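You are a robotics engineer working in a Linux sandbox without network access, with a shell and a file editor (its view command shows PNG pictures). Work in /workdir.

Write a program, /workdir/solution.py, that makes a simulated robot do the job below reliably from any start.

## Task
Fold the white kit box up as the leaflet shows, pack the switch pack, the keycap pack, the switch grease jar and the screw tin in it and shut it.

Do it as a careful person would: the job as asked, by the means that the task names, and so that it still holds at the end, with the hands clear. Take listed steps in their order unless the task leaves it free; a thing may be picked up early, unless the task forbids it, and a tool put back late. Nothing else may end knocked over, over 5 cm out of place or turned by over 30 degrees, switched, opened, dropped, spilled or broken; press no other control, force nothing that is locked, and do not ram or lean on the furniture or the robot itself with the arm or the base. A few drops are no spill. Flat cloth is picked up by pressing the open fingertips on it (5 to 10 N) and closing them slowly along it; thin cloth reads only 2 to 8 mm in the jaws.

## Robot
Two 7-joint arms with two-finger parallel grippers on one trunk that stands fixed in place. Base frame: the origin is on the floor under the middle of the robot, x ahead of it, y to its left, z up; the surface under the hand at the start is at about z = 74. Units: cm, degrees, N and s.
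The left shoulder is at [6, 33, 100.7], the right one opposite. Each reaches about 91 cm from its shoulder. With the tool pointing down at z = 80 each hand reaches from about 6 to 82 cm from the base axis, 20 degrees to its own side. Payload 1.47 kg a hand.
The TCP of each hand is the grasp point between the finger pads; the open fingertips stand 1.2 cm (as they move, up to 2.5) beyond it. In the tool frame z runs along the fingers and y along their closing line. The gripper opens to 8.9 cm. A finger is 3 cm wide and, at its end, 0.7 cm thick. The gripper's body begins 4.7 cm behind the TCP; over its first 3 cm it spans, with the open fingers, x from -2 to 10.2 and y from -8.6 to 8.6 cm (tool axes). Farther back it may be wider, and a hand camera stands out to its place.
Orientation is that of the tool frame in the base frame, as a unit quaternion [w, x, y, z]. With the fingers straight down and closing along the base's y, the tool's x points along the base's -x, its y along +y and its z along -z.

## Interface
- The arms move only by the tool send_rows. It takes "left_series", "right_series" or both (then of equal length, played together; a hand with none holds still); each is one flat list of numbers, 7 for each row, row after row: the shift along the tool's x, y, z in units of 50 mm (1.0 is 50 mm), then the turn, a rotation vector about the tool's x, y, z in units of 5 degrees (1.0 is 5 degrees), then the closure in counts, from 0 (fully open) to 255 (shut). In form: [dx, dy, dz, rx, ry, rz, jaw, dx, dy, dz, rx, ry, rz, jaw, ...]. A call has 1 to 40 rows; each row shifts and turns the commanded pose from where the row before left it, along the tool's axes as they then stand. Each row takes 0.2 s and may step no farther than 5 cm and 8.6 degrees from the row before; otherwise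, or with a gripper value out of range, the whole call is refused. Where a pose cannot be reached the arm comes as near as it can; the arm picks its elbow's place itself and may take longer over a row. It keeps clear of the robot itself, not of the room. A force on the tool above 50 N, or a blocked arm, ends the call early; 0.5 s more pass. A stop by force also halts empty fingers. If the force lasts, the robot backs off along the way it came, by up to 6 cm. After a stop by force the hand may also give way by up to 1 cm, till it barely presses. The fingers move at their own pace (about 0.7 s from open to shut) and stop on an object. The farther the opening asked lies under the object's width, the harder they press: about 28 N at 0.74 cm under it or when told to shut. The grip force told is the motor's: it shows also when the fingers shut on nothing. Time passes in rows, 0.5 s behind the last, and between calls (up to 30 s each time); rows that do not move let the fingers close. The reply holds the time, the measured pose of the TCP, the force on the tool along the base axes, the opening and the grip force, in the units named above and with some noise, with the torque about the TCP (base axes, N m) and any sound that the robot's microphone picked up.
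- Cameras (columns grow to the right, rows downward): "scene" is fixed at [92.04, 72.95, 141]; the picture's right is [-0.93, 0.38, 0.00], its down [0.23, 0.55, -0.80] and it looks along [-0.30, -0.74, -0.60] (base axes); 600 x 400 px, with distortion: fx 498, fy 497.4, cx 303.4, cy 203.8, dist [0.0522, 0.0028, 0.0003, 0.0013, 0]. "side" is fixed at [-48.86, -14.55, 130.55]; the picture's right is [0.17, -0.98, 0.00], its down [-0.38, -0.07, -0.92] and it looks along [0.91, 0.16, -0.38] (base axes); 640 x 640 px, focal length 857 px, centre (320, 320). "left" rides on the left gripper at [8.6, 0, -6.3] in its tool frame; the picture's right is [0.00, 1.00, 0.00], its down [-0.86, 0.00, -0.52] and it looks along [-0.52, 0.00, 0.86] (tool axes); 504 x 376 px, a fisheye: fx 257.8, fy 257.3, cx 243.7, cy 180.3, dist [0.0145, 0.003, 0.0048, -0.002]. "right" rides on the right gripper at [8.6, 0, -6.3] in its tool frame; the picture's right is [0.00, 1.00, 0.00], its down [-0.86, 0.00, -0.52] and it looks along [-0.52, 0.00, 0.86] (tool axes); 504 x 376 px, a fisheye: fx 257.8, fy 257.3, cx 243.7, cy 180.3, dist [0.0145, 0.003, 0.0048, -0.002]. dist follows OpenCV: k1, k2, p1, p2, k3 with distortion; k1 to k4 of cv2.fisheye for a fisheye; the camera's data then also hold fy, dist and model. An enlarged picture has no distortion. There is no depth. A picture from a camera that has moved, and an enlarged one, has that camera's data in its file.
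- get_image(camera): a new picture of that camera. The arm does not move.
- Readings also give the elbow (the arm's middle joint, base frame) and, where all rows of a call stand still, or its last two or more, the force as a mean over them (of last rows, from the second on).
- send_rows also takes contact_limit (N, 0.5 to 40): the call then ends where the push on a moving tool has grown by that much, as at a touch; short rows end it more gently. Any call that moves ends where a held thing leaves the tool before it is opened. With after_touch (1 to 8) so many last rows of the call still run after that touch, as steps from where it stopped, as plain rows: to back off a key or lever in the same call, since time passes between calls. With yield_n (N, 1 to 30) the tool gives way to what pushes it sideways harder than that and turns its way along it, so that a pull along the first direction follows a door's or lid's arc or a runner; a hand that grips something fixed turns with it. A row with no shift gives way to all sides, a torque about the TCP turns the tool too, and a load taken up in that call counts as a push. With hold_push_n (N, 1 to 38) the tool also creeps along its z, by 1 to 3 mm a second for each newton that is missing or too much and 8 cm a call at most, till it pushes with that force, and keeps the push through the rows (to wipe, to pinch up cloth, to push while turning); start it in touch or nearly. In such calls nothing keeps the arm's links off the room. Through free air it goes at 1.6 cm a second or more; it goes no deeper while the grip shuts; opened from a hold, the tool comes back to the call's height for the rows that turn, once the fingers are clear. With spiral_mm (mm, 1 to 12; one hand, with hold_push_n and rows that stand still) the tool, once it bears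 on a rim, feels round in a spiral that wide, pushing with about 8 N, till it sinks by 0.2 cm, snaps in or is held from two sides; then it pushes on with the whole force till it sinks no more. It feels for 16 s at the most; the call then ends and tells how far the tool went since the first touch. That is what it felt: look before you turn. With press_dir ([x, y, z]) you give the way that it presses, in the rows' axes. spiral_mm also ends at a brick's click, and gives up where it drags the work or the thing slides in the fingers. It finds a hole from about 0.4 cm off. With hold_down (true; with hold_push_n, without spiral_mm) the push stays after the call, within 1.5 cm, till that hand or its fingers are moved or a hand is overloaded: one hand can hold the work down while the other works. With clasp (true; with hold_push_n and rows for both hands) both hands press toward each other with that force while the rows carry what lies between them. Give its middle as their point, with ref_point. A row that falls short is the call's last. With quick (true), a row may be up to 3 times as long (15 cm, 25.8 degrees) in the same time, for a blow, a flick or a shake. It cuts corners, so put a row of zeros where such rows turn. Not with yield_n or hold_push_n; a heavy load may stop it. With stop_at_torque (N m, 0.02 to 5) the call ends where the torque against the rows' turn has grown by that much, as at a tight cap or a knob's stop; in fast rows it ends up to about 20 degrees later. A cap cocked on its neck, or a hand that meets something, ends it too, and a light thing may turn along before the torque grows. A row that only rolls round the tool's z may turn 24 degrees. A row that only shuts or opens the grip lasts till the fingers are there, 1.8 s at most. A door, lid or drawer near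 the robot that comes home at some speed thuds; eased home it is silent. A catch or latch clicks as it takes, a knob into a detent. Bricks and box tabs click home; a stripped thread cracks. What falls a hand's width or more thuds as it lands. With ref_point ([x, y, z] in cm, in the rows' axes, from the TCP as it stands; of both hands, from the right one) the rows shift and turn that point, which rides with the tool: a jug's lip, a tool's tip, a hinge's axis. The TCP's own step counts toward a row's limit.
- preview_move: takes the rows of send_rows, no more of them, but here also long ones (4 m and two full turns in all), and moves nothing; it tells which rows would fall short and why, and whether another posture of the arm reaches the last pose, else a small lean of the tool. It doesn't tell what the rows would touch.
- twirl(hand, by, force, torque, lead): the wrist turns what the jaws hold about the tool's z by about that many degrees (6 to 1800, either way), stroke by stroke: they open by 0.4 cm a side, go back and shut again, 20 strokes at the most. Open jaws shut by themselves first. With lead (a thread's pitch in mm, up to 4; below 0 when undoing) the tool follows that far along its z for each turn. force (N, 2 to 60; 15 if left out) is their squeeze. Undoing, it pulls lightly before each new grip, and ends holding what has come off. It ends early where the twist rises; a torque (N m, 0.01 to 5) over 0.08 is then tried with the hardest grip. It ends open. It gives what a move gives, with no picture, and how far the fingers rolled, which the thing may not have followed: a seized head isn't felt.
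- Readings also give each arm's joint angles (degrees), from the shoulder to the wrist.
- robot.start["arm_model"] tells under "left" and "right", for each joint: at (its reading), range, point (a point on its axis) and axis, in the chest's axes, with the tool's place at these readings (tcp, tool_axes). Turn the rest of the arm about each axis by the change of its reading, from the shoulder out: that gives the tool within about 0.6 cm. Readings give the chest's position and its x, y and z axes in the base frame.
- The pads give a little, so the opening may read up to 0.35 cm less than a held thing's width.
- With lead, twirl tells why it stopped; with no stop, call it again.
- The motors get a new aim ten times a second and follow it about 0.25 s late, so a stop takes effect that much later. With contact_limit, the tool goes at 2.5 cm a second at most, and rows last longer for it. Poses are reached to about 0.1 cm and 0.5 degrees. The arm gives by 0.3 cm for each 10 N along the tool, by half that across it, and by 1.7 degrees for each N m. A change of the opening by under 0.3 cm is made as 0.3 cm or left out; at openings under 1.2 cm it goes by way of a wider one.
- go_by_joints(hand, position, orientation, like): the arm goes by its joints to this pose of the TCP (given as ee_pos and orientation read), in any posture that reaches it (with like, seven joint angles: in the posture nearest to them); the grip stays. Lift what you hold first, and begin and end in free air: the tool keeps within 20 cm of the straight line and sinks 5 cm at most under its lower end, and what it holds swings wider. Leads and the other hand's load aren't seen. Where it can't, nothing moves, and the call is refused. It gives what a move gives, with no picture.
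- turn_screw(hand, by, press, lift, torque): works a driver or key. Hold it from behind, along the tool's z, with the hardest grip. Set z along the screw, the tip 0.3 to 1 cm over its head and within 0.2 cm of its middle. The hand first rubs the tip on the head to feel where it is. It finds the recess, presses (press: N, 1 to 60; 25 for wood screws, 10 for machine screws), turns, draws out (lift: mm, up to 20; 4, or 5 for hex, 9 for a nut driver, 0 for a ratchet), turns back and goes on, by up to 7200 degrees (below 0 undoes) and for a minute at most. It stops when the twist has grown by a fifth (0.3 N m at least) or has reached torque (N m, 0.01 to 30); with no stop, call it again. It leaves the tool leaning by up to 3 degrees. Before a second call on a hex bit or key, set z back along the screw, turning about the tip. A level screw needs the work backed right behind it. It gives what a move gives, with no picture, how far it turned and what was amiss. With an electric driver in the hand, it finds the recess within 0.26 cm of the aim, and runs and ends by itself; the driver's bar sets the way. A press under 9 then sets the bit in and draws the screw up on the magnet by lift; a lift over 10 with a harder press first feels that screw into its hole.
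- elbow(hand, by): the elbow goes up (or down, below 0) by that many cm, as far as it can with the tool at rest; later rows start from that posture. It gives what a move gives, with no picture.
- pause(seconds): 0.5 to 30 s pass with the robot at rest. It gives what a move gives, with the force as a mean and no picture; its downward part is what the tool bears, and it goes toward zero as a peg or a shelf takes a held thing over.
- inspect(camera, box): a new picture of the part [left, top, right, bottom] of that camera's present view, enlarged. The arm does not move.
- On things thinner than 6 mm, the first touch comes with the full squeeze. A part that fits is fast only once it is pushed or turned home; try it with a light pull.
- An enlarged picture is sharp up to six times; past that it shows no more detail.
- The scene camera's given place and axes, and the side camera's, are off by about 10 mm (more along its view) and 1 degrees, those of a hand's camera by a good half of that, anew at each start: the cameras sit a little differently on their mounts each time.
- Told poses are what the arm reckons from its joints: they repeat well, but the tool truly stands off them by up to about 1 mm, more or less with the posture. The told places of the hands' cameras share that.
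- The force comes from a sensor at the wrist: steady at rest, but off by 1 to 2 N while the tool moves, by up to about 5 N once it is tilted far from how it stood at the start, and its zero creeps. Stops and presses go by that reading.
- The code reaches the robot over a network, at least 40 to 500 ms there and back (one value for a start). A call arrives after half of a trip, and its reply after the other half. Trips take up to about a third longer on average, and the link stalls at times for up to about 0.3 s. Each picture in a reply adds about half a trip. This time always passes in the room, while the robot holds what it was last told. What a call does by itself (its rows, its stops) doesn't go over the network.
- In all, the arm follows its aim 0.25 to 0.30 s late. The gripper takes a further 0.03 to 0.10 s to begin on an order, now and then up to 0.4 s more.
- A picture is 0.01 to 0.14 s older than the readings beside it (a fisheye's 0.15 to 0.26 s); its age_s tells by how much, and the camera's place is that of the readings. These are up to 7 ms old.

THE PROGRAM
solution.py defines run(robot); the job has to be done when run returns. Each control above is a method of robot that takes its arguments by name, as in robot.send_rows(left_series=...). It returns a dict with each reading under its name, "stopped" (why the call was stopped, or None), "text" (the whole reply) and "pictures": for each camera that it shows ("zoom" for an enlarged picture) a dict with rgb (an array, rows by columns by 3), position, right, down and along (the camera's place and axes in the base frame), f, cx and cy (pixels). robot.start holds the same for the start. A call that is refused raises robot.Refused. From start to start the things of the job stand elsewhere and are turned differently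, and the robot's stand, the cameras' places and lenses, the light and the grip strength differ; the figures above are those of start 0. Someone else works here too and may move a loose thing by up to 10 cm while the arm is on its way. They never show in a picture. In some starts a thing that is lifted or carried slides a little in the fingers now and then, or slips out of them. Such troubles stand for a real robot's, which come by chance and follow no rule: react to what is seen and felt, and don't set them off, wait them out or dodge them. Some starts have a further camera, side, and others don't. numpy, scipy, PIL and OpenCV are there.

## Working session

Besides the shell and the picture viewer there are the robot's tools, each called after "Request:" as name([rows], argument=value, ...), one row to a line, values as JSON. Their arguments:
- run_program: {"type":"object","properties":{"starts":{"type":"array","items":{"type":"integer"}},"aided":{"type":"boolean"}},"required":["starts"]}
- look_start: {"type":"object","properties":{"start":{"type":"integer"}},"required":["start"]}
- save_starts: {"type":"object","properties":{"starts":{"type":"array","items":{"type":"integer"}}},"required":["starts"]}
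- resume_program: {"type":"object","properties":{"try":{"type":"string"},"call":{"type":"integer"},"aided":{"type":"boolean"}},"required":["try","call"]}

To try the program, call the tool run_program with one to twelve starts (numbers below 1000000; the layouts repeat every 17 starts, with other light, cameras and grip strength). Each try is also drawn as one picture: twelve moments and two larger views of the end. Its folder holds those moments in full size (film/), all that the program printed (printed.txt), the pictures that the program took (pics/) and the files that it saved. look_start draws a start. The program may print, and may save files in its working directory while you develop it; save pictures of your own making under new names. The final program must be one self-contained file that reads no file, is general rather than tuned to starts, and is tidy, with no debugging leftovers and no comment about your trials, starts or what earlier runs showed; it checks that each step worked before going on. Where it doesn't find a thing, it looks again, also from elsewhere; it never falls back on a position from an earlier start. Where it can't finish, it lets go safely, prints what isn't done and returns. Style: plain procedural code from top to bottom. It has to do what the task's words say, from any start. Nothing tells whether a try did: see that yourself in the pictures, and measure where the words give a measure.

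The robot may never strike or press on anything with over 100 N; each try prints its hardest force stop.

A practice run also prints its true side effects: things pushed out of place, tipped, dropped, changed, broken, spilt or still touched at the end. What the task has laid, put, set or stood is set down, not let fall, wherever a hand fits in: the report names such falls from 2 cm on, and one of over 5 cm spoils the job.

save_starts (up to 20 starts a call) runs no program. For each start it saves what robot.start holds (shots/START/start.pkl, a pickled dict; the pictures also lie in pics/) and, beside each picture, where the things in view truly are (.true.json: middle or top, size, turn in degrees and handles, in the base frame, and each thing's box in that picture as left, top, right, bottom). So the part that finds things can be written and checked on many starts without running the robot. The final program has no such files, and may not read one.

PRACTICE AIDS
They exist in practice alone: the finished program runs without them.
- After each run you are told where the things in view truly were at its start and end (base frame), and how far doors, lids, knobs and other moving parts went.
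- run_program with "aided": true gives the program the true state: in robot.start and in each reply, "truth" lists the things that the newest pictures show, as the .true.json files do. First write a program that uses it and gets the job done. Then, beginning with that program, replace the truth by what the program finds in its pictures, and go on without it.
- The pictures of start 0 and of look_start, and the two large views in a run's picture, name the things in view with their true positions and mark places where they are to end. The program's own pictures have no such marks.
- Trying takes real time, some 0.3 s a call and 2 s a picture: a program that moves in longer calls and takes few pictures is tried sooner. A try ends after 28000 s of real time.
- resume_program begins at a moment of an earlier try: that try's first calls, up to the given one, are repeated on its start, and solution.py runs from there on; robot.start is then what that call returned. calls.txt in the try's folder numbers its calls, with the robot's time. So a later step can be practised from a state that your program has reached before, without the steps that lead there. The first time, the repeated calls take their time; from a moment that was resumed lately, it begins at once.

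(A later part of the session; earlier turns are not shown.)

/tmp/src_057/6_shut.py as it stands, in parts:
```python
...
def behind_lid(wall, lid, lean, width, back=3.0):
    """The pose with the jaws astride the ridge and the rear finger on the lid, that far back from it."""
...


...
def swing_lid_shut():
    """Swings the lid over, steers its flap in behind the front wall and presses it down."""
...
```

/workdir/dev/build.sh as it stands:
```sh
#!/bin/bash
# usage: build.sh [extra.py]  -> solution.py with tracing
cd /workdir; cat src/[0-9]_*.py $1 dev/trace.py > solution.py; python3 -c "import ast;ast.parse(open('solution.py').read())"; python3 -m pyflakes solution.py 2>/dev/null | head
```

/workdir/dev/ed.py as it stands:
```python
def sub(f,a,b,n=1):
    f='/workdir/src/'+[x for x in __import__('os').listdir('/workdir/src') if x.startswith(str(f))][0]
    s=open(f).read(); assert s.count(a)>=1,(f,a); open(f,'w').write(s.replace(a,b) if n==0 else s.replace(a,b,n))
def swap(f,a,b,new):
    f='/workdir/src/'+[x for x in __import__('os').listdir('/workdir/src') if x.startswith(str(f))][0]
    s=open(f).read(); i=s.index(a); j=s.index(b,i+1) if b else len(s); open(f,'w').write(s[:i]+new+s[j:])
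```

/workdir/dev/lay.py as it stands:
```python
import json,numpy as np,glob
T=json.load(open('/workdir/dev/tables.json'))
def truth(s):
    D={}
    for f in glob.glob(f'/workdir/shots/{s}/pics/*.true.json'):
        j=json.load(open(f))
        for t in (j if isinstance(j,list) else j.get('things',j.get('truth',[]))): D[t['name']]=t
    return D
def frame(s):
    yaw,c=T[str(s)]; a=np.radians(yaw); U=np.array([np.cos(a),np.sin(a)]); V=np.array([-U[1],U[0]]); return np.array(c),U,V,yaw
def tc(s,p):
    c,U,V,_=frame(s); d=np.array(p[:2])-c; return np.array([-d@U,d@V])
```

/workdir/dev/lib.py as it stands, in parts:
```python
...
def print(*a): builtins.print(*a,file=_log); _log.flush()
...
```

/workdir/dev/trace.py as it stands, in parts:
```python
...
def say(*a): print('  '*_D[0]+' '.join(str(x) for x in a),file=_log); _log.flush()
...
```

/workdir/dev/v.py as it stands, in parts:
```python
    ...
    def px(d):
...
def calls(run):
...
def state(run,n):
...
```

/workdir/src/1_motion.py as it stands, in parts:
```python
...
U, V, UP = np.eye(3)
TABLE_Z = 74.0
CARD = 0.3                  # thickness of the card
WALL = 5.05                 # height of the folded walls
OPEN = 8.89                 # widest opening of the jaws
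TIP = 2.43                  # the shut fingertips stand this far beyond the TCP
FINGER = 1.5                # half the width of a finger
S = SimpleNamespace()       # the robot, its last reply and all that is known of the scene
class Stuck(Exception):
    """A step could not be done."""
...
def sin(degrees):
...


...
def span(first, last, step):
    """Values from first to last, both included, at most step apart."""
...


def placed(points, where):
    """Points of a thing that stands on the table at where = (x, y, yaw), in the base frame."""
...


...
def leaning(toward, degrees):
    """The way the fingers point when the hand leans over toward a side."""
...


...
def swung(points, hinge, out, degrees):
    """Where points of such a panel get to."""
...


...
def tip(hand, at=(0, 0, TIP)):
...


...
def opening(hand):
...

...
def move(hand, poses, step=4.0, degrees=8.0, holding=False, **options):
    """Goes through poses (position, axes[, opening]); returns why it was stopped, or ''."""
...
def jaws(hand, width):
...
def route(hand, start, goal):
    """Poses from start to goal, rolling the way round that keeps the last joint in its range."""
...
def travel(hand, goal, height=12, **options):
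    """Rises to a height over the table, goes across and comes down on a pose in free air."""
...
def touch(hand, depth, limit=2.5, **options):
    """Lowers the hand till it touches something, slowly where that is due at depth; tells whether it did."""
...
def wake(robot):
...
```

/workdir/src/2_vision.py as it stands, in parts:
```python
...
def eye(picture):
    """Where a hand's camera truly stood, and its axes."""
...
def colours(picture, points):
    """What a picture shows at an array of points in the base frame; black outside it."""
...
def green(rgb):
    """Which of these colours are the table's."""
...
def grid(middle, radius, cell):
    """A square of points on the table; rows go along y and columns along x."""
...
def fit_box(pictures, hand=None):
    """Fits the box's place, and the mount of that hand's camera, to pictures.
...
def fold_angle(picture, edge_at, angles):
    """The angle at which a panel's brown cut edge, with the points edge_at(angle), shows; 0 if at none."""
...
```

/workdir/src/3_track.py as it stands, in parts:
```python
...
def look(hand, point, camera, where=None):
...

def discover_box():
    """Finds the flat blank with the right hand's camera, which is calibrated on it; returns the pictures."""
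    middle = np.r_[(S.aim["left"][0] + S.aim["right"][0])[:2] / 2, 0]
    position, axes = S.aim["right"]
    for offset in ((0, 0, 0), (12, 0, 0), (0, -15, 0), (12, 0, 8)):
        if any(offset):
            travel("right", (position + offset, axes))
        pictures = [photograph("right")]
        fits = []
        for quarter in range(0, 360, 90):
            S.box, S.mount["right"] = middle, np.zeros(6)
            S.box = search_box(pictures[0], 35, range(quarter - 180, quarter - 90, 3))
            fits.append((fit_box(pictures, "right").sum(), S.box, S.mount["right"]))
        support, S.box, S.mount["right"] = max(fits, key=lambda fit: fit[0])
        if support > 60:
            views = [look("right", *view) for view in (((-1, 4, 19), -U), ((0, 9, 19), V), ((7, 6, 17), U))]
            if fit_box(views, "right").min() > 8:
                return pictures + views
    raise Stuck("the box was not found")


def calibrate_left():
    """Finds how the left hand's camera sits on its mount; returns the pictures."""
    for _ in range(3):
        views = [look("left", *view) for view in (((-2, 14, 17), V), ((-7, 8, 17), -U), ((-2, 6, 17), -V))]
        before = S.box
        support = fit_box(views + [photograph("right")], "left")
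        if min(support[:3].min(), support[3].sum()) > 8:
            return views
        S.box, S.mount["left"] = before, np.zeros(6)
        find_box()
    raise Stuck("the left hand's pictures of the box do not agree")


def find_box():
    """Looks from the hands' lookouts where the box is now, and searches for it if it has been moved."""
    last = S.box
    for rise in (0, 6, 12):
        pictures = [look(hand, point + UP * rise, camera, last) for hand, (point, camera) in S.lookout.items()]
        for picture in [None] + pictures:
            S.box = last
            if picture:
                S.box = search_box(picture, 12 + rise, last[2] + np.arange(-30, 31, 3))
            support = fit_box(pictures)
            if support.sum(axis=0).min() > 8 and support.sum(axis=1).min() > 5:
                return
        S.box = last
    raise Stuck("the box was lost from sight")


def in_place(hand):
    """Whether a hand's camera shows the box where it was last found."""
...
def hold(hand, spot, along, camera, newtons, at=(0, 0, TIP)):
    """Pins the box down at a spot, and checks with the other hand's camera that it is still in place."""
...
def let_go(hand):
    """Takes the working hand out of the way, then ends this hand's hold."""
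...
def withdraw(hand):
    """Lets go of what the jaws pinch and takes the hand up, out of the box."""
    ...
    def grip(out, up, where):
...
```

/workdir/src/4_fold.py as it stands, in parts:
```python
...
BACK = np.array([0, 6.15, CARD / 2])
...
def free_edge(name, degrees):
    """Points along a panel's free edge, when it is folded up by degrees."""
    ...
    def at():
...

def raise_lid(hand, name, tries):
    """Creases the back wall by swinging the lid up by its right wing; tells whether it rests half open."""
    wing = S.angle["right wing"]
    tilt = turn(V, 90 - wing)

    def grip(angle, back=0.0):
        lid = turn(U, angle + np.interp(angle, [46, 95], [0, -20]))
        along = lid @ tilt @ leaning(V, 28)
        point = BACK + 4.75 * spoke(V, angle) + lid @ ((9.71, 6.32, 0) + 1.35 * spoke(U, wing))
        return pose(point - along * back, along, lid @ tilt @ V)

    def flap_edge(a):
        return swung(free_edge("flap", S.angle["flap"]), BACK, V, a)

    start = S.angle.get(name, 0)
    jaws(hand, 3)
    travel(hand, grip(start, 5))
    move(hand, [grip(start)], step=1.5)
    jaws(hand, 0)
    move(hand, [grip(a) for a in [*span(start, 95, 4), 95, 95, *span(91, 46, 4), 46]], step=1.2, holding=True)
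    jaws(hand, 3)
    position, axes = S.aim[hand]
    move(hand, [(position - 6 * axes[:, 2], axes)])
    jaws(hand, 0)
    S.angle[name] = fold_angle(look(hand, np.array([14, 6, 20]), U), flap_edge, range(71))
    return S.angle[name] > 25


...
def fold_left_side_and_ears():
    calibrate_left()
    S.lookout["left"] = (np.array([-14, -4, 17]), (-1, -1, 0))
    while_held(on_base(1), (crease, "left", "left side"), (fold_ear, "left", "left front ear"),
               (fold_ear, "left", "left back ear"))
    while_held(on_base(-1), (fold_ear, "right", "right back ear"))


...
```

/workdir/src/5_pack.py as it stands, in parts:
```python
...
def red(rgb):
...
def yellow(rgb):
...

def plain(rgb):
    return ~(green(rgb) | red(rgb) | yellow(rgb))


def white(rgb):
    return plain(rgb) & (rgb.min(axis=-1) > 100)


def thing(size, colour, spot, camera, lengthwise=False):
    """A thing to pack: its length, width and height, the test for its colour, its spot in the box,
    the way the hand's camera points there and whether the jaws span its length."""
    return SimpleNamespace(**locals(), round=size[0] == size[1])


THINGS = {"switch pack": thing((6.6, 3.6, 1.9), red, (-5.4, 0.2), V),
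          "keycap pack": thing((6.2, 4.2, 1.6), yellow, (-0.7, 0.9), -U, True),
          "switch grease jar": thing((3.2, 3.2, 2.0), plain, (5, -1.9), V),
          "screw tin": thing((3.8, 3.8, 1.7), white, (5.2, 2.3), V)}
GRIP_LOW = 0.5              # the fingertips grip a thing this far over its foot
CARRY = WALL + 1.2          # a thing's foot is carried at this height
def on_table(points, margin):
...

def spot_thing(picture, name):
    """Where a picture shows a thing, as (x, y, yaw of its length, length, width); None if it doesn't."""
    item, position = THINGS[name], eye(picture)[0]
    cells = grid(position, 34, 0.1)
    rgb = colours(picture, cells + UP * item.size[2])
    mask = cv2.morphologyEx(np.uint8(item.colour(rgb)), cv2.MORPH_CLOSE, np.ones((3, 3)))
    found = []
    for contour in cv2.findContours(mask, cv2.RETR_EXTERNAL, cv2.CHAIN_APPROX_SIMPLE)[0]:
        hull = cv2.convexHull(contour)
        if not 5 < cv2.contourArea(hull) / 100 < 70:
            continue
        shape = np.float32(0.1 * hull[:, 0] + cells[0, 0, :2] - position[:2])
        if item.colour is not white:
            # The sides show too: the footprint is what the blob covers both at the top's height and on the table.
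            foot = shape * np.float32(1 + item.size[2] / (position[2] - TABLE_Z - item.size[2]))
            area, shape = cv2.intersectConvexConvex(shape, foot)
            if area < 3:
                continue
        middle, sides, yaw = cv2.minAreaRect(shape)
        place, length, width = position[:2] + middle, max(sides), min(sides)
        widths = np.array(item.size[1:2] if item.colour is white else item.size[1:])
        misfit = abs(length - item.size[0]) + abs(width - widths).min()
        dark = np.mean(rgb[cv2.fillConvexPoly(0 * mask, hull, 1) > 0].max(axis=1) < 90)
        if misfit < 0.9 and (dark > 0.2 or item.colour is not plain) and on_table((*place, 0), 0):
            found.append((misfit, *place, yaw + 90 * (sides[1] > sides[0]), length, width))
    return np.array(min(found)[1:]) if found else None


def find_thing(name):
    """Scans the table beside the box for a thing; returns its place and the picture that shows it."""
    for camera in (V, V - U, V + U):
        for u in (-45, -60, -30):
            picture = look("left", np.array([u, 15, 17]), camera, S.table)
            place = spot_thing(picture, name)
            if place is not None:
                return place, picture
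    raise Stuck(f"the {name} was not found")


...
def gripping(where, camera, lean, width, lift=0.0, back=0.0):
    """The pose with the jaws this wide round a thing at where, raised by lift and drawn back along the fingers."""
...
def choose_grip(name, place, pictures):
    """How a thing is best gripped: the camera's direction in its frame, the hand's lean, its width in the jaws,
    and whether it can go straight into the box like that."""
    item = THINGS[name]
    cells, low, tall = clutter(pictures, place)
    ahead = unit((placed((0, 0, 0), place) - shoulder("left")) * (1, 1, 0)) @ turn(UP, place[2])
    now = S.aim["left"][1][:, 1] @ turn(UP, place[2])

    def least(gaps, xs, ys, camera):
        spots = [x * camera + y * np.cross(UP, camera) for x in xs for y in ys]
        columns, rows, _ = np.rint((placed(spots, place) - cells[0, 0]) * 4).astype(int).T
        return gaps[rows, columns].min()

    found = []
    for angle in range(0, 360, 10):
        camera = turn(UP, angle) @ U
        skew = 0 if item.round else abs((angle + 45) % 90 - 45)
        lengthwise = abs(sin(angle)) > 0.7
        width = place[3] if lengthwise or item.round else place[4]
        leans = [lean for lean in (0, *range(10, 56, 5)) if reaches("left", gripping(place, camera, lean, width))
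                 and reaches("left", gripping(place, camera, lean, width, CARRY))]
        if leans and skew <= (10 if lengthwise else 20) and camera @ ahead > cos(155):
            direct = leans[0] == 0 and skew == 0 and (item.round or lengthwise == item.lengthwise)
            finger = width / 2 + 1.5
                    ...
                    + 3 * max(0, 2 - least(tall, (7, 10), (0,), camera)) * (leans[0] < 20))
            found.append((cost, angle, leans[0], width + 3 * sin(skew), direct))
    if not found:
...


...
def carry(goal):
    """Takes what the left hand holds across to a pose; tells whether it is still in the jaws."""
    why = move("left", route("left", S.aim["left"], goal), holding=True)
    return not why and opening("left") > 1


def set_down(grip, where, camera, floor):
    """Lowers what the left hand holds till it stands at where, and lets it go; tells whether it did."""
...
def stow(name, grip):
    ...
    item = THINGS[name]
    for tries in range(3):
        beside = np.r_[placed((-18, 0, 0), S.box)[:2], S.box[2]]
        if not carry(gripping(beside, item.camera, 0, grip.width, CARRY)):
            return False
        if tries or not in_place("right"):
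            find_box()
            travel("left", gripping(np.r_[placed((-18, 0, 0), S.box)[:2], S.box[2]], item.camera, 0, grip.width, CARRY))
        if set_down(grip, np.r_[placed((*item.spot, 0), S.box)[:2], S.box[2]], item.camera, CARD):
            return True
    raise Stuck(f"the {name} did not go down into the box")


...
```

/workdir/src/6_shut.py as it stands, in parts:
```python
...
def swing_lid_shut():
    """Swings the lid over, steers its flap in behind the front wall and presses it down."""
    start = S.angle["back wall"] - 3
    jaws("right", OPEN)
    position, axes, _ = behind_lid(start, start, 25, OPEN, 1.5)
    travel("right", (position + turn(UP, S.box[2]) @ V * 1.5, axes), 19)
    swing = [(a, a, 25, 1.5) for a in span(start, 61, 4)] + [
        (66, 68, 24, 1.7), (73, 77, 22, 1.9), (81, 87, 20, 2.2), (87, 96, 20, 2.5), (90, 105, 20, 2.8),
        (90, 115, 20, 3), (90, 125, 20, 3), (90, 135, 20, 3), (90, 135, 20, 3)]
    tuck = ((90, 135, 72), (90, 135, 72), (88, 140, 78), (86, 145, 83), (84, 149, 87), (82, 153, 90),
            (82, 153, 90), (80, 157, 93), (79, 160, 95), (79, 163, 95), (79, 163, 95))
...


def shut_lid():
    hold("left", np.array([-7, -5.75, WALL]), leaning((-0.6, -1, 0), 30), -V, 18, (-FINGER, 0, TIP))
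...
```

```bash
cd /workdir; cat > /tmp/e.py <<'E'
exec(open('/workdir/dev/ed.py').read())
sub(3,'def discover_box','''def calibrate(hand, *views):
    """Finds how a hand's camera sits on its mount; returns the pictures, or nothing if they don't agree."""
    pictures = [look(hand, *view) for view in (*views, S.lookout[hand])]
    support = fit_box(pictures, hand)
    return pictures if min(support[:-1].min(), support[-1].sum()) > 8 else []


def discover_box''')
sub(3,'''        if support > 60:
            views = [look("right", *view) for view in (((-1, 4, 19), -U), ((0, 9, 19), V), ((7, 6, 17), U))]
            if fit_box(views, "right").min() > 8:
                return pictures + views
''','''        views = support > 60 and calibrate("right", ((-1, 4, 19), -U), ((0, 9, 19), V), ((7, 6, 17), U))
        if views:
            return pictures + views
''')
swap(3,'def calibrate_left','def find_box','''def calibrate_left():
    """Calibrates the left hand's camera on the box and gives that hand its lookout."""
    for _ in range(3):
        before = S.box
        S.lookout["left"] = (np.array([-14, -4, 17]), (-1, -1, 0))
        if calibrate("left", ((-2, 14, 17), V), ((-7, 8, 17), -U), ((-2, 6, 17), -V)):
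            return
        del S.lookout["left"]
        S.box, S.mount["left"] = before, np.zeros(6)
        find_box()
    raise Stuck("the left hand's pictures of the box do not agree")


''')
sub(4,'''    S.lookout["left"] = (np.array([-14, -4, 17]), (-1, -1, 0))\n''','')
swap(5,'def plain','GRIP_LOW','''def white(rgb):
    return (rgb.min(axis=-1) > 100) & ~(green(rgb) | red(rgb) | yellow(rgb))


def thing(size, colour, seen, spot, camera, lengthwise=False):
    """A thing to pack: its length, width and height, the colour that it is known by and the size of that patch,
    its spot in the box, the way the hand's camera points there and whether the jaws span its length."""
    return SimpleNamespace(**locals(), round=size[0] == size[1])


THINGS = {"switch pack": thing((6.6, 3.6, 1.9), red, (6.5, 3.5), (-5.4, 0.2), V),
          "keycap pack": thing((6.2, 4.2, 1.6), yellow, (6.2, 4.2), (-0.7, 0.9), -U, True),
          "switch grease jar": thing((3.2, 3.2, 2.0), white, (2.75, 2.75), (5, -1.9), V),
          "screw tin": thing((3.8, 3.8, 1.7), white, (3.7, 3.7), (5.2, 2.3), V)}
''')
swap(5,'def spot_thing','def find_thing','''def spot_thing(picture, name):
    """Where a picture shows a thing, as (x, y, yaw of its length); None if it doesn't."""
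    item, position = THINGS[name], eye(picture)[0]
    cells = grid(position, 34, 0.1)
    mask = np.uint8(item.colour(colours(picture, cells + UP * item.size[2])))
    found = []
    for contour in cv2.findContours(cv2.morphologyEx(mask, cv2.MORPH_CLOSE, np.ones((3, 3))),
                                    cv2.RETR_LIST, cv2.CHAIN_APPROX_SIMPLE)[0]:
        shape = np.float32(0.1 * cv2.convexHull(contour)[:, 0] + cells[0, 0, :2] - position[:2])
        area = cv2.contourArea(shape)
        if area > 4 and not item.round:
            # A pack's sides show too: its footprint is what the patch covers at its top's height and on the table.
            foot = shape * np.float32(1 + item.size[2] / (position[2] - TABLE_Z - item.size[2]))
            area, shape = cv2.intersectConvexConvex(shape, foot)
        if area > 4:
            middle, sides, yaw = cv2.minAreaRect(shape)
            misfit = np.abs(np.sort(sides)[::-1] - item.seen).sum()
            if misfit < 0.9 and (area < 0.86 * np.prod(sides)) == item.round:
                found.append((misfit, *(position[:2] + middle), yaw + 90 * (sides[1] > sides[0])))
    found = [place for _, *place in sorted(found) if on_table(place, 0)]
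    return np.array(found[0]) if found else None


''')
sub(5,"width = place[3] if lengthwise or item.round else place[4]","width = item.size[0 if lengthwise else 1]")
sub(5,"width + 3 * sin(skew)","width + 3 * sin(skew)")
sub(5,'''    why = move("left", route("left", S.aim["left"], goal), holding=True)
    return not why and opening("left") > 1
''','''    if move("left", route("left", S.aim["left"], goal), holding=True) == "out of reach":
        raise Stuck("a thing could not be carried to its place")
    return opening("left") > 1
''')
sub(5,'''        beside = np.r_[placed((-18, 0, 0), S.box)[:2], S.box[2]]
        if not carry(gripping(beside, item.camera, 0, grip.width, CARRY)):
            return False
        if tries or not in_place("right"):
            find_box()
            travel("left", gripping(np.r_[placed((-18, 0, 0), S.box)[:2], S.box[2]], item.camera, 0, grip.width, CARRY))
        if set_down(grip, np.r_[placed((*item.spot, 0), S.box)[:2], S.box[2]], item.camera, CARD):
            return True
''','''        if not carry(gripping(at(-15, -2), item.camera, 0, grip.width, CARRY)):
            return False
        if tries or not in_place("right"):
            find_box()
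            travel("left", gripping(at(*item.spot), item.camera, 0, grip.width, CARRY))
        if set_down(grip, at(*item.spot), item.camera, CARD):
            return True
''')
sub(5,'''    item = THINGS[name]
    for tries in range(3):''','''    def at(u, v):
        return np.r_[placed((u, v, 0), S.box)[:2], S.box[2]]

    item = THINGS[name]
    for tries in range(3):''')
E
python3 /tmp/e.py
cat > /tmp/a.py <<'E'
exec(open('/workdir/dev/v.py').read())
import lay,os
def test(p,T,tag):
    pos,ax=eye(p); out=[]
    for n in THINGS:
        t=T[n]; d=(np.array(t['centre'])-pos)@ax; r=np.hypot(*d[:2]); a=np.arctan2(r,d[2]); px=np.array([p['cx'],p['cy']])+p['f']*a*d[:2]/r
        vis=30<px[0]<474 and 25<px[1]<220 and np.abs(np.array(t['centre'])-pos)[:2].max()<30
        f=spot_thing(p,n)
        if f is None:
            if vis: out.append(f'{n[:9]} MISS@{px.round().astype(int)}')
        else:
            e=np.linalg.norm(f[:2]-t['centre'][:2]); out.append(f"{n[:9]} {'FALSE ' if e>2 else ''}{e:.2f}"+('' if THINGS[n].round else f" y{(f[2]-t['yaw']+90)%180-90:.0f}"))
    if out: print(tag,' | '.join(out))
if __name__=='__main__':
  for r in sys.argv[1:]:
    s=int(r.split('start')[1])%17
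    c,_,_,yaw=lay.frame(s); S.table=np.r_[c,yaw]; S.depth=48; T=lay.truth(s)
    for n in calls(r)[8:26]:
        p=state(r,n)
        if p['hand']=='left': test(p,{**T,**S.truth},f'{r} {n}')
E
python3 /tmp/a.py 059_start1 059_start4 059_start13 059_start15
```

```text
059_start1 38 keycap pa 0.29 y-0 | screw tin 0.27
059_start1 42 switch pa 0.24 y-0 | keycap pa 0.20 y-0 | switch gr 0.25 | screw tin 0.17
059_start1 47 switch pa 0.15 y-0 | switch gr 0.22 | screw tin 0.20
059_start1 59 switch pa 0.23 y0 | keycap pa 0.18 y-0 | switch gr 0.24 | screw tin 0.13
059_start1 64 switch pa 0.19 y0 | keycap pa 0.16 y0 | screw tin 0.18
059_start1 80 switch pa 0.32 y0 | keycap pa 0.34 y0 | screw tin 0.30
059_start1 84 switch pa 0.23 y0 | keycap pa 0.17 y-0 | switch gr 0.21 | screw tin 0.19
059_start1 88 switch pa 0.58 y0 | keycap pa 0.19 y0 | screw tin 0.23
059_start1 105 switch pa 0.27 y1 | keycap pa 0.24 y0 | screw tin 0.29
059_start1 108 switch pa 0.37 y1 | keycap pa 0.43 y1 | switch gr 0.29 | screw tin 0.20
059_start1 115 switch gr 0.21
059_start1 118 switch pa 0.35 y0 | keycap pa 0.49 y3 | switch gr 0.19 | screw tin 0.15
059_start1 125 switch gr 0.17
059_start4 50 switch pa 0.86 y2 | switch gr 0.96
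059_start4 53 switch pa 0.38 y1 | keycap pa 0.49 y3 | switch gr 0.20 | screw tin 0.48
059_start4 57 switch pa 0.14 y1 | switch gr 0.42
059_start4 73 switch pa 0.44 y2 | switch gr 0.96
059_start4 76 switch pa 0.70 y2 | keycap pa 0.44 y2 | switch gr 0.24 | screw tin 0.40
059_start4 80 keycap pa 0.20 y2 | switch gr 0.52 | screw tin 0.48
059_start4 96 switch pa 0.46 y2 | keycap pa 0.39 y2 | switch gr 0.93
059_start4 99 switch pa 0.67 y2 | keycap pa MISS@[451 110] | switch gr 0.27 | screw tin 0.47
059_start4 102 switch gr 0.53 | screw tin 0.39
059_start4 106 switch pa 0.25 y2 | keycap pa 0.41 y2 | switch gr 0.61 | screw tin 0.88
059_start4 110 switch gr 0.40 | screw tin 0.41
059_start4 113 switch pa 0.70 y2 | keycap pa MISS@[451 109] | switch gr 0.15 | screw tin 0.47
059_start4 116 switch gr 0.54 | screw tin 0.39
059_start13 46 switch pa 0.23 y-0 | keycap pa 0.27 y-0
059_start13 52 switch pa 0.07 y-0 | keycap pa 0.07 y0 | switch gr 0.21 | screw tin 0.12
059_start13 57 switch pa 0.07 y-0 | keycap pa 0.15 y-0 | switch gr 0.28 | screw tin 0.49
059_start13 73 switch pa 0.27 y-0 | keycap pa 0.28 y0
059_start13 77 switch pa 0.12 y-0 | keycap pa 0.09 y0 | switch gr 0.24 | screw tin 0.12
059_start13 82 switch pa 0.28 y-0 | keycap pa 0.03 y0 | switch gr 0.21 | screw tin 0.14
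059_start13 99 switch pa 0.27 y-0 | keycap pa 0.21 y1
059_start13 102 switch pa 0.23 y-0 | keycap pa 0.14 y1 | switch gr 0.26 | screw tin 0.11
059_start13 105 switch pa 0.39 y1 | switch gr 0.17 | screw tin 0.28
059_start13 109 switch pa 0.18 y-0 | keycap pa 0.18 y0 | screw tin 0.20
059_start13 113 screw tin 0.17
059_start13 117 switch gr 0.16 | screw tin 0.30
059_start13 121 switch pa 0.21 y-0 | keycap pa 0.17 y1
059_start15 44 switch gr 0.24
059_start15 48 switch pa 0.12 y0 | keycap pa 0.10 y1 | switch gr 0.13 | screw tin 0.18
059_start15 52 switch pa 0.09 y0 | screw tin 0.17
```

```bash
cd /workdir; cat > /tmp/e.py <<'E'
exec(open('/workdir/dev/ed.py').read())
sub(6,'''    start = S.angle["back wall"] - 3
    jaws("right", OPEN)
    position, axes, _ = behind_lid(start, start, 25, OPEN, 1.5)
''','''    first = S.angle["back wall"] - 3, S.angle["lid"] - 3
    jaws("right", OPEN)
    position, axes, _ = behind_lid(*first, 25, OPEN, 1.5)
''')
sub(6,'''    swing = [(a, a, 25, 1.5) for a in span(start, 61, 4)] + [
        (66, 68, 24, 1.7), (73, 77, 22, 1.9), (81, 87, 20, 2.2), (87, 96, 20, 2.5), (90, 105, 20, 2.8),
        (90, 115, 20, 3), (90, 125, 20, 3), (90, 135, 20, 3), (90, 135, 20, 3)]
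''','''    swing = [(a, a, 25, 1.5) for a in span(first[0], 61, 4)] + [
        (66, 68, 24, 1.7), (73, 77, 22, 1.9), (81, 87, 20, 2.2), (87, 96, 20, 2.5), (90, 105, 20, 2.8),
        (90, 115, 20, 3), (90, 125, 20, 3), (90, 135, 20, 3), (90, 135, 20, 3)]
    swing = [(wall, max(lid, min(wall + first[1] - first[0], 135)), *rest) for wall, lid, *rest in swing]
''')
swap(6,'def shut_lid',None,'''def is_shut():
    """Whether the back wall stands up and the lid lies so low that the sides' cut edges show beside it."""
    picture = look("left", np.zeros(3) + 17 * UP, V)
    along = np.linspace(-1, 1, 15)[:, None]
    rims = [fold_angle(picture, lambda u: (side * u, -2.7, WALL) + 2.7 * along * V, span(9.4, 11.2, 0.05))
            for side in (1, -1)]
    return all(rims) and green(colours(picture, placed((0, 7.6, WALL) + 8 * along * U, S.box))).mean() > 0.8


def shut_lid():
    for _ in range(3):
        hold("left", np.array([-7, -5.75, WALL]), leaning((-0.6, -1, 0), 30), -V, 18, (-FINGER, 0, TIP))
        swing_lid_shut()
        let_go("left")
        if is_shut():
            return
        S.angle["lid"] = fold_angle(look("right", np.array([16, 6, 24]), U),
                                    lambda a: flap_edge(S.angle["back wall"], a), range(20, 140))
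        if not S.angle["lid"]:
            break
    raise Stuck("the lid did not stay shut")
''')
sub(4,'''    def flap_edge(a):
        return swung(free_edge("flap", S.angle["flap"]), BACK, V, a)

''','')
sub(4,'''def raise_lid''','''def flap_edge(wall, lid):
    """Points along the flap's free edge, with the back wall and the lid at these angles to the table."""
    return swung(swung(free_edge("flap", S.angle["flap"]), BACK + 4.83 * V, V, lid - wall), BACK, V, wall)


def raise_lid''')
sub(4,'''    S.angle[name] = fold_angle(look(hand, np.array([14, 6, 20]), U), flap_edge, range(71))
''','''    picture = look(hand, np.array([14, 6, 20]), U)
    S.angle[name] = S.angle["lid"] = fold_angle(picture, lambda a: flap_edge(a, a), range(71))
''')
E
python3 /tmp/e.py
cat > src/7_run.py <<'E'


# ---------------------------------------------------------------------------------- the job

def stand_down():
    """Sets down whatever a hand carries, lets go of the box and raises both hands."""
    for hand in S.aim:
        try:
            if S.width[hand] == 0 and opening(hand) > 1.5:
                touch(hand, tip(hand)[2] - GRIP_LOW, holding=True)
            withdraw(hand)
        except (Stuck, S.robot.Refused) as trouble:
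            print(f"The {hand} hand could not be taken clear: {trouble}.")


def run(robot):
    steps = [(set_out, "find the blank"),
             (fold_right_side, "fold the right side"),
             (fold_left_side_and_ears, "fold the left side and the ears"),
             (fold_front, "roll and lock the front wall"),
             (press_left_ear, "square the left back ear"),
             (fold_wings_and_flap, "fold the lid's wings and flap"),
             (fold_back_wall, "fold the back wall"),
             (pack_things, "pack the four things"),
             (shut_lid, "shut the lid")]
    wake(robot)
    for number, (step, _) in enumerate(steps):
        try:
            step()
        except (Stuck, robot.Refused) as trouble:
            print(f"Stopped: {trouble}. Not done: {'; '.join(words for _, words in steps[number:])}.")
            stand_down()
            return
    print("The box is folded, packed and shut.")
E
cat > /tmp/d.py <<'E'

_sp=spot_thing
def spot_thing(p,n):
    f=_sp(p,n); t=_T.get(n,{})
    say('spot',_N['calls'],n,None if f is None else f,'' if f is None or not t else f"e {f[:2]-t['centre'][:2]} yaw {(f[2]-t['yaw']+90)%180-90:.0f}",t.get('centre'),t.get('tilt')); return f
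_cg=choose_grip
def choose_grip(*a):
    g=_cg(*a); say('grip',g); return g
STEPS=['set_out','fold_right_side','fold_left_side_and_ears','fold_front','press_left_ear','fold_wings_and_flap','fold_back_wall','pack_things','shut_lid']
TRACE=dict(hold=0,crease=0,prise=2,overbend=0,fold_ear=0,roll_front_wall=2,lock_front_wall=2,raise_lid=2,bring_box=0,calibrate_left=0,discover_box=0,swing_lid_shut=2,unfold_arm=0,take=1,stow=1,set_down=1,pack=0,free_spot=0,is_shut=0)
E
dev/build.sh /tmp/d.py; cat > /tmp/a2.py <<'E'
exec(open('/workdir/dev/v.py').read())
r='057_start1'
for n in (429,433,481,486,498):
    p=state(r,n); look=lambda *a:p
    print(n,is_shut())
for n in (442,445):
    p=state(r,n); print(fold_angle(p, lambda a: flap_edge(a, a), range(71)),fold_angle(p, lambda a: flap_edge(34, a), range(20,140)))
E
python3 /tmp/a2.py
```

```text
429 False
433 False
481 True
486 False
498 False
29 48
27 20
```

Request:
run_program(starts=[1,13,4,6], aided=true)

```text
start 1: the program ran to its end; ended at 624 s after 350 calls; force stops 0; side effects: none; picture: runs/060_start1/film.png
truly, at the start (base frame, cm): white kit box middle [57.2, -13.8, 74.1], turned -135.0 degrees; switch pack middle [80.0, 8.3, 74.9], turned -21.0 degrees; white kit box inside top [57.3, -13.9, 74.3], turned -135.0 degrees; keycap pack middle [66.4, 7.5, 74.8], turned 141.0 degrees; switch grease jar middle [86.8, 14.8, 75.0], turned -174.0 degrees; screw tin middle [75.9, -1.9, 74.8], turned -38.0 degrees; white kit box right front ear middle [42.1, -16.5, 74.1], turned to -0.0 degrees (shut 90.0, open 0.0); white kit box right side middle [48.3, -22.7, 74.1], turned to 0.0 degrees (shut 90.0, open 0.0); white kit box front wall middle [51.1, -7.7, 74.1], turned to -0.0 degrees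 (shut 90.0, open 0.0); white kit box wall top middle [49.2, -5.8, 74.1], turned to -0.0 degrees (shut 90.0, open 0.0); white kit box right back ear middle [54.3, -28.7, 74.1], turned to 0.0 degrees (shut 90.0, open 0.0); white kit box inner wall middle [47.3, -3.9, 74.1], turned to -0.0 degrees (shut 90.0, open 0.0); white kit box back wall middle [63.2, -19.9, 74.1], turned to -0.0 degrees (shut 90.0, open 0.0); white kit box right lid wing middle [61.0, -33.9, 74.1], turned to 0.0 degrees (shut 90.0, open 0.0); white kit box left front ear middle [59.9, 1.3, 74.1], turned to -0.0 degrees (shut 90.0, open 0.0); white kit box lid middle [68.9, -25.6, 74.1], turned to -0.0 degrees (shut 90.0, open 0.0)
truly, at the end (base frame, cm): white kit box middle [48.7, -14.2, 74.1], turned -129.0 degrees; switch pack middle [80.0, 8.3, 74.9], turned -21.0 degrees; white kit box inside top [48.8, -14.3, 74.3], turned -129.0 degrees; keycap pack middle [66.4, 7.5, 74.8], turned 141.0 degrees; switch grease jar middle [86.8, 14.8, 75.0], turned -174.0 degrees; screw tin middle [75.9, -1.9, 74.8], turned -38.0 degrees; white kit box back wall middle [55.3, -19.6, 74.2], turned to 0.1 degrees (shut 90.0, open 0.0); white kit box left back ear middle [59.1, -11.9, 77.2], turned to 73.5 degrees (shut 90.0, open 0.0); white kit box right back ear middle [48.5, -25.1, 77.2], turned to 68.5 degrees (shut 90.0, open 0.0); white kit box right side middle [41.7, -22.6, 76.5], turned to 72.2 degrees (shut 90.0, open 0.0); white kit box left side middle [55.6, -5.8, 76.5], turned to 73.1 degrees (shut 90.0, open 0.0); white kit box inner wall middle [43.1, -9.6, 80.9], turned to 9.1 degrees (shut 90.0, open 0.0); white kit box lid middle [61.5, -24.8, 74.2], turned to -0.1 degrees (shut 90.0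, open 0.0); white kit box front wall middle [42.9, -9.5, 76.2], turned to 58.4 degrees (shut 90.0, open 0.0); white kit box wall top middle [42.1, -8.8, 78.6], turned to 52.7 degrees (shut 90.0, open 0.0); white kit box right front ear middle [38.7, -16.5, 77.3], turned to 81.8 degrees (shut 90.0, open 0.0)
truly, parts that move: white kit box right front ear turns from 90 (shut) to 0 (open) degrees: -0 at the start, -8.5 to 139 on the way, 81.8 at the end; white kit box right side turns from 90 (shut) to 0 (open) degrees: 0 at the start, 0 to 139.2 on the way, 72.2 at the end; white kit box front wall turns from 90 (shut) to 0 (open) degrees: -0 at the start, -0 to 100.8 on the way, 58.4 at the end; white kit box wall top turns from 90 (shut) to 0 (open) degrees: -0 at the start, -0.4 to 91.7 on the way, 52.7 at the end; white kit box right back ear turns from 90 (shut) to 0 (open) degrees: 0 at the start, -8.5 to 132.6 on the way, 68.5 at the end; white kit box inner wall turns from 90 (shut) to 0 (open) degrees: -0 at the start, -0.1 to 22.2 on the way, 9.1 at the end; white kit box back wall turns from 90 (shut) to 0 (open) degrees: -0 at the start, -0.1 to 1.6 on the way, 0.1 at the end; white kit box right lid wing turns from 90 (shut) to 0 (open) degrees: 0 at the start, 0 to 0 on the way, 0 at the end

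start 13: the program ran to its end; ended at 631 s after 336 calls; force stops 0; side effects: none; picture: runs/060_start13/film.png
truly, at the start (base frame, cm): white kit box middle [43.1, -17.9, 74.1], turned -80.0 degrees; switch pack middle [36.7, 7.1, 74.9], turned 129.0 degrees; white kit box inside top [43.3, -17.9, 74.3], turned -80.0 degrees; keycap pack middle [46.4, 5.8, 74.8], turned -97.0 degrees; switch grease jar middle [53.8, 22.8, 75.0], turned 82.0 degrees; screw tin middle [53.0, 5.3, 74.8], turned 20.0 degrees; white kit box front wall middle [34.6, -19.5, 74.1], turned to -0.0 degrees (shut 90.0, open 0.0); kit box leaflet middle [68.5, 20.9, 87.3], turned -89.0 degrees; white kit box wall top middle [32.0, -19.9, 74.1], turned to -0.0 degrees (shut 90.0, open 0.0); white kit box right side middle [45.4, -30.3, 74.1], turned to 0.0 degrees (shut 90.0, open 0.0); white kit box back wall middle [51.5, -16.3, 74.1], turned to -0.0 degrees (shut 90.0, open 0.0); white kit box inner wall middle [29.3, -20.4, 74.1], turned to -0.0 degrees (shut 90.0, open 0.0); white kit box right front ear middle [36.8, -31.8, 74.1], turned to -0.0 degrees (shut 90.0, open 0.0); white kit box right back ear middle [53.7, -28.7, 74.1], turned to 0.0 degrees (shut 90.0, open 0.0); white kit box left side middle [40.8, -5.5, 74.1], turned to 0.0 degrees (shut 90.0, open 0.0); white kit box left front ear middle [32.2, -7.1, 74.1], turned to -0.0 degrees (shut 90.0, open 0.0)
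truly, at the end (base frame, cm): white kit box middle [40.7, -16.2, 74.1], turned -120.0 degrees; switch pack middle [36.7, 7.1, 74.9], turned 129.0 degrees; white kit box inside top [40.9, -16.3, 74.3], turned -120.0 degrees; keycap pack middle [46.4, 5.8, 74.8], turned -97.0 degrees; switch grease jar middle [53.8, 22.8, 75.0], turned 82.0 degrees; screw tin middle [53.0, 5.3, 74.8], turned 20.0 degrees; white kit box back wall middle [48.2, -20.5, 74.2], turned to 0.1 degrees (shut 90.0, open 0.0); white kit box left back ear middle [50.6, -12.2, 77.2], turned to 73.6 degrees (shut 90.0, open 0.0); white kit box right back ear middle [42.4, -27.0, 77.2], turned to 67.9 degrees (shut 90.0, open 0.0); white kit box inner wall middle [34.6, -12.7, 80.0], turned to 33.6 degrees (shut 90.0, open 0.0); white kit box left side middle [46.1, -6.8, 76.5], turned to 72.2 degrees (shut 90.0, open 0.0); white kit box right side middle [35.3, -25.7, 76.5], turned to 72.4 degrees (shut 90.0, open 0.0); white kit box lid middle [55.2, -24.5, 74.2], turned to -0.2 degrees (shut 90.0, open 0.0); white kit box front wall middle [34.1, -12.4, 76.0], turned to 51.3 degrees (shut 90.0, open 0.0); white kit box wall top middle [32.9, -11.7, 78.2], turned to 58.3 degrees (shut 90.0, open 0.0); white kit box left front ear middle [39.0, -5.8, 77.3], turned to 73.8 degrees (shut 90.0, open 0.0)
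truly, parts that move: white kit box front wall turns from 90 (shut) to 0 (open) degrees: -0 at the start, -0 to 90.8 on the way, 51.3 at the end; white kit box wall top turns from 90 (shut) to 0 (open) degrees: -0 at the start, -0 to 99.1 on the way, 58.3 at the end; white kit box right side turns from 90 (shut) to 0 (open) degrees: 0 at the start, 0 to 139.7 on the way, 72.4 at the end; white kit box back wall turns from 90 (shut) to 0 (open) degrees: -0 at the start, -0 to 0.7 on the way, 0.1 at the end; white kit box inner wall turns from 90 (shut) to 0 (open) degrees: -0 at the start, -0 to 59.7 on the way, 33.6 at the end; white kit box right front ear turns from 90 (shut) to 0 (open) degrees: -0 at the start, -9.6 to 102.8 on the way, 74 at the end; white kit box right back ear turns from 90 (shut) to 0 (open) degrees: 0 at the start, -9.6 to 131.4 on the way, 67.9 at the end; white kit box left side turns from 90 (shut) to 0 (open) degrees: 0 at the start, 0 to 138.1 on the way, 72.2 at the end

start 4: the program ran to its end; ended at 1091 s after 553 calls; force stops 0; side effects: none; picture: runs/060_start4/film.png
truly, at the start (base frame, cm): white kit box middle [44.7, -11.1, 74.1], turned -138.0 degrees; switch pack middle [62.7, 4.8, 74.9], turned -118.0 degrees; white kit box inside top [44.8, -11.2, 74.3], turned -138.0 degrees; keycap pack middle [63.4, 23.6, 74.8], turned 49.0 degrees; switch grease jar middle [59.2, 13.8, 75.0], turned 123.0 degrees; screw tin middle [69.0, 16.3, 74.8], turned -104.0 degrees; white kit box back wall middle [50.4, -17.5, 74.1], turned to -0.0 degrees (shut 90.0, open 0.0); white kit box right back ear middle [41.0, -25.8, 74.1], turned to 0.0 degrees (shut 90.0, open 0.0); white kit box lid middle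 [55.8, -23.4, 74.1], turned to -0.0 degrees (shut 90.0, open 0.0); white kit box right side middle [35.3, -19.5, 74.1], turned to 0.0 degrees (shut 90.0, open 0.0); white kit box right lid wing middle [47.5, -31.3, 74.1], turned to 0.0 degrees (shut 90.0, open 0.0); white kit box front wall middle [38.9, -4.7, 74.1], turned to -0.0 degrees (shut 90.0, open 0.0); white kit box lid flap middle [60.9, -29.1, 74.1], turned to 0.0 degrees (shut 90.0, open 0.0); white kit box left back ear middle [59.7, -9.0, 74.1], turned to 0.0 degrees (shut 90.0, open 0.0); white kit box right front ear middle [29.5, -13.0, 74.1], turned to -0.0 degrees (shut 90.0, open 0.0); white kit box left lid wing middle [64.5, -16.0, 74.1], turned to 0.0 degrees (shut 90.0, open 0.0)
truly, at the end (base frame, cm): white kit box middle [34.3, -6.6, 74.1], turned -135.0 degrees; switch pack middle [38.3, -3.1, 75.2], turned -45.0 degrees; white kit box inside top [34.4, -6.8, 74.3], turned -135.0 degrees; keycap pack middle [35.6, -6.9, 75.1], turned 136.0 degrees; switch grease jar middle [29.6, -9.0, 75.3], turned 99.0 degrees; screw tin middle [32.4, -12.2, 75.1], turned -120.0 degrees; white kit box wall top middle [30.2, -2.5, 79.0], turned to 80.4 degrees (shut 90.0, open 0.0); white kit box lid flap middle [45.7, -18.1, 86.4], turned to 72.2 degrees (shut 90.0, open 0.0); white kit box inner wall middle [30.5, -2.8, 76.7], turned to 98.6 degrees (shut 90.0, open 0.0); white kit box front wall middle [30.0, -2.3, 76.6], turned to 89.5 degrees (shut 90.0, open 0.0); white kit box lid middle [44.2, -16.6, 80.2], turned to 35.9 degrees (shut 90.0, open 0.0); white kit box right back ear middle [33.1, -16.1, 76.6], turned to 89.9 degrees (shut 90.0, open 0.0); white kit box left back ear middle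 [43.8, -5.5, 76.6], turned to 89.8 degrees (shut 90.0, open 0.0); white kit box right front ear middle [25.0, -7.6, 76.6], turned to 89.6 degrees (shut 90.0, open 0.0); white kit box left front ear middle [35.4, 2.6, 76.6], turned to 89.6 degrees (shut 90.0, open 0.0); white kit box right side middle [27.1, -13.8, 76.6], turned to 88.7 degrees (shut 90.0, open 0.0)
truly, parts that move: white kit box back wall turns from 90 (shut) to 0 (open) degrees: -0 at the start, -0.1 to 47.8 on the way, 18.2 at the end; white kit box right back ear turns from 90 (shut) to 0 (open) degrees: 0 at the start, -8.7 to 169.4 on the way, 89.9 at the end; white kit box lid turns from 90 (shut) to 0 (open) degrees: -0 at the start, -2.7 to 75.7 on the way, 35.9 at the end; white kit box right side turns from 90 (shut) to 0 (open) degrees: 0 at the start, 0 to 139.2 on the way, 88.7 at the end; white kit box right lid wing turns from 90 (shut) to 0 (open) degrees: 0 at the start, 0 to 164.9 on the way, 85.4 at the end; white kit box front wall turns from 90 (shut) to 0 (open) degrees: -0 at the start, -0 to 91.1 on the way, 89.5 at the end; white kit box lid flap turns from 90 (shut) to 0 (open) degrees: 0 at the start, 0 to 136.5 on the way, 72.2 at the end; white kit box left back ear turns from 90 (shut) to 0 (open) degrees: 0 at the start, -9.9 to 169.7 on the way, 89.8 at the end

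start 6: the program ran to its end; ended at 1156 s after 595 calls; force stops 3, the hardest at 50 N; side effects: none; picture: runs/060_start6/film.png
truly, at the start (base frame, cm): white kit box middle [41.3, -9.1, 74.1], turned -146.0 degrees; switch pack middle [59.9, 1.9, 74.9], turned -106.0 degrees; white kit box inside top [41.4, -9.3, 74.3], turned -146.0 degrees; keycap pack middle [59.5, 16.7, 74.8], turned -156.0 degrees; switch grease jar middle [55.4, 9.7, 75.0], turned -143.0 degrees; screw tin middle [71.2, 14.5, 74.8], turned -84.0 degrees; white kit box back wall middle [46.1, -16.2, 74.1], turned to -0.0 degrees (shut 90.0, open 0.0); white kit box right back ear middle [35.7, -23.2, 74.1], turned to 0.0 degrees (shut 90.0, open 0.0); white kit box right lid wing middle [41.3, -29.5, 74.1], turned to 0.0 degrees (shut 90.0, open 0.0); white kit box lid middle [50.6, -22.9, 74.1], turned to -0.0 degrees (shut 90.0, open 0.0); white kit box right side middle [30.9, -16.2, 74.1], turned to 0.0 degrees (shut 90.0, open 0.0); white kit box left front ear middle [46.8, 5.2, 74.1], turned to -0.0 degrees (shut 90.0, open 0.0); white kit box lid flap middle [54.9, -29.2, 74.1], turned to 0.0 degrees (shut 90.0, open 0.0); white kit box left back ear middle [56.5, -9.1, 74.1], turned to 0.0 degrees (shut 90.0, open 0.0); white kit box front wall middle [36.5, -2.0, 74.1], turned to -0.0 degrees (shut 90.0, open 0.0); white kit box left lid wing middle [60.3, -16.7, 74.1], turned to 0.0 degrees (shut 90.0, open 0.0)
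truly, at the end (base frame, cm): white kit box middle [37.2, -11.7, 74.1], turned -137.0 degrees; switch pack middle [41.4, -8.3, 75.2], turned -47.0 degrees; white kit box inside top [37.3, -11.9, 74.3], turned -137.0 degrees; keycap pack middle [38.4, -12.0, 75.1], turned -47.0 degrees; switch grease jar middle [32.3, -13.7, 75.3], turned -160.0 degrees; screw tin middle [35.0, -17.0, 75.1], turned -102.0 degrees; white kit box lid middle [37.7, -12.3, 79.1], turned to 91.0 degrees (shut 90.0, open 0.0); white kit box wall top middle [33.2, -7.4, 79.0], turned to 80.5 degrees (shut 90.0, open 0.0); white kit box lid flap middle [33.8, -8.1, 77.3], turned to 88.3 degrees (shut 90.0, open 0.0); white kit box inner wall middle [33.5, -7.7, 76.7], turned to 98.6 degrees (shut 90.0, open 0.0); white kit box back wall middle [41.4, -16.4, 76.6], turned to 87.2 degrees (shut 90.0, open 0.0); white kit box front wall middle [33.0, -7.2, 76.6], turned to 89.5 degrees (shut 90.0, open 0.0); white kit box left lid wing middle [44.6, -5.4, 77.4], turned to 87.7 degrees (shut 90.0, open 0.0); white kit box right lid wing middle [30.2, -18.7, 77.4], turned to 87.7 degrees (shut 90.0, open 0.0); white kit box left front ear middle [38.5, -2.5, 76.6], turned to 89.6 degrees (shut 90.0, open 0.0); white kit box left back ear middle [46.6, -11.0, 76.6], turned to 89.4 degrees (shut 90.0, open 0.0)
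truly, parts that move: white kit box back wall turns from 90 (shut) to 0 (open) degrees: -0 at the start, -0.1 to 87.2 on the way, 87.2 at the end; white kit box right back ear turns from 90 (shut) to 0 (open) degrees: 0 at the start, -10.6 to 169.5 on the way, 89.7 at the end; white kit box right lid wing turns from 90 (shut) to 0 (open) degrees: 0 at the start, 0 to 163.4 on the way, 87.7 at the end; white kit box lid turns from 90 (shut) to 0 (open) degrees: -0 at the start, -0.8 to 92 on the way, 91 at the end; white kit box right side turns from 90 (shut) to 0 (open) degrees: 0 at the start, 0 to 140.1 on the way, 89.4 at the end; white kit box left front ear turns from 90 (shut) to 0 (open) degrees: -0 at the start, -6.7 to 137 on the way, 89.6 at the end; white kit box lid flap turns from 90 (shut) to 0 (open) degrees: 0 at the start, 0 to 134.4 on the way, 88.3 at the end; white kit box left back ear turns from 90 (shut) to 0 (open) degrees: 0 at the start, -6.7 to 170.9 on the way, 89.4 at the end
At the right side: the right hand ran into something.
At the right side: the right hand ran into something.
At the right side: the right hand ran into something.
```

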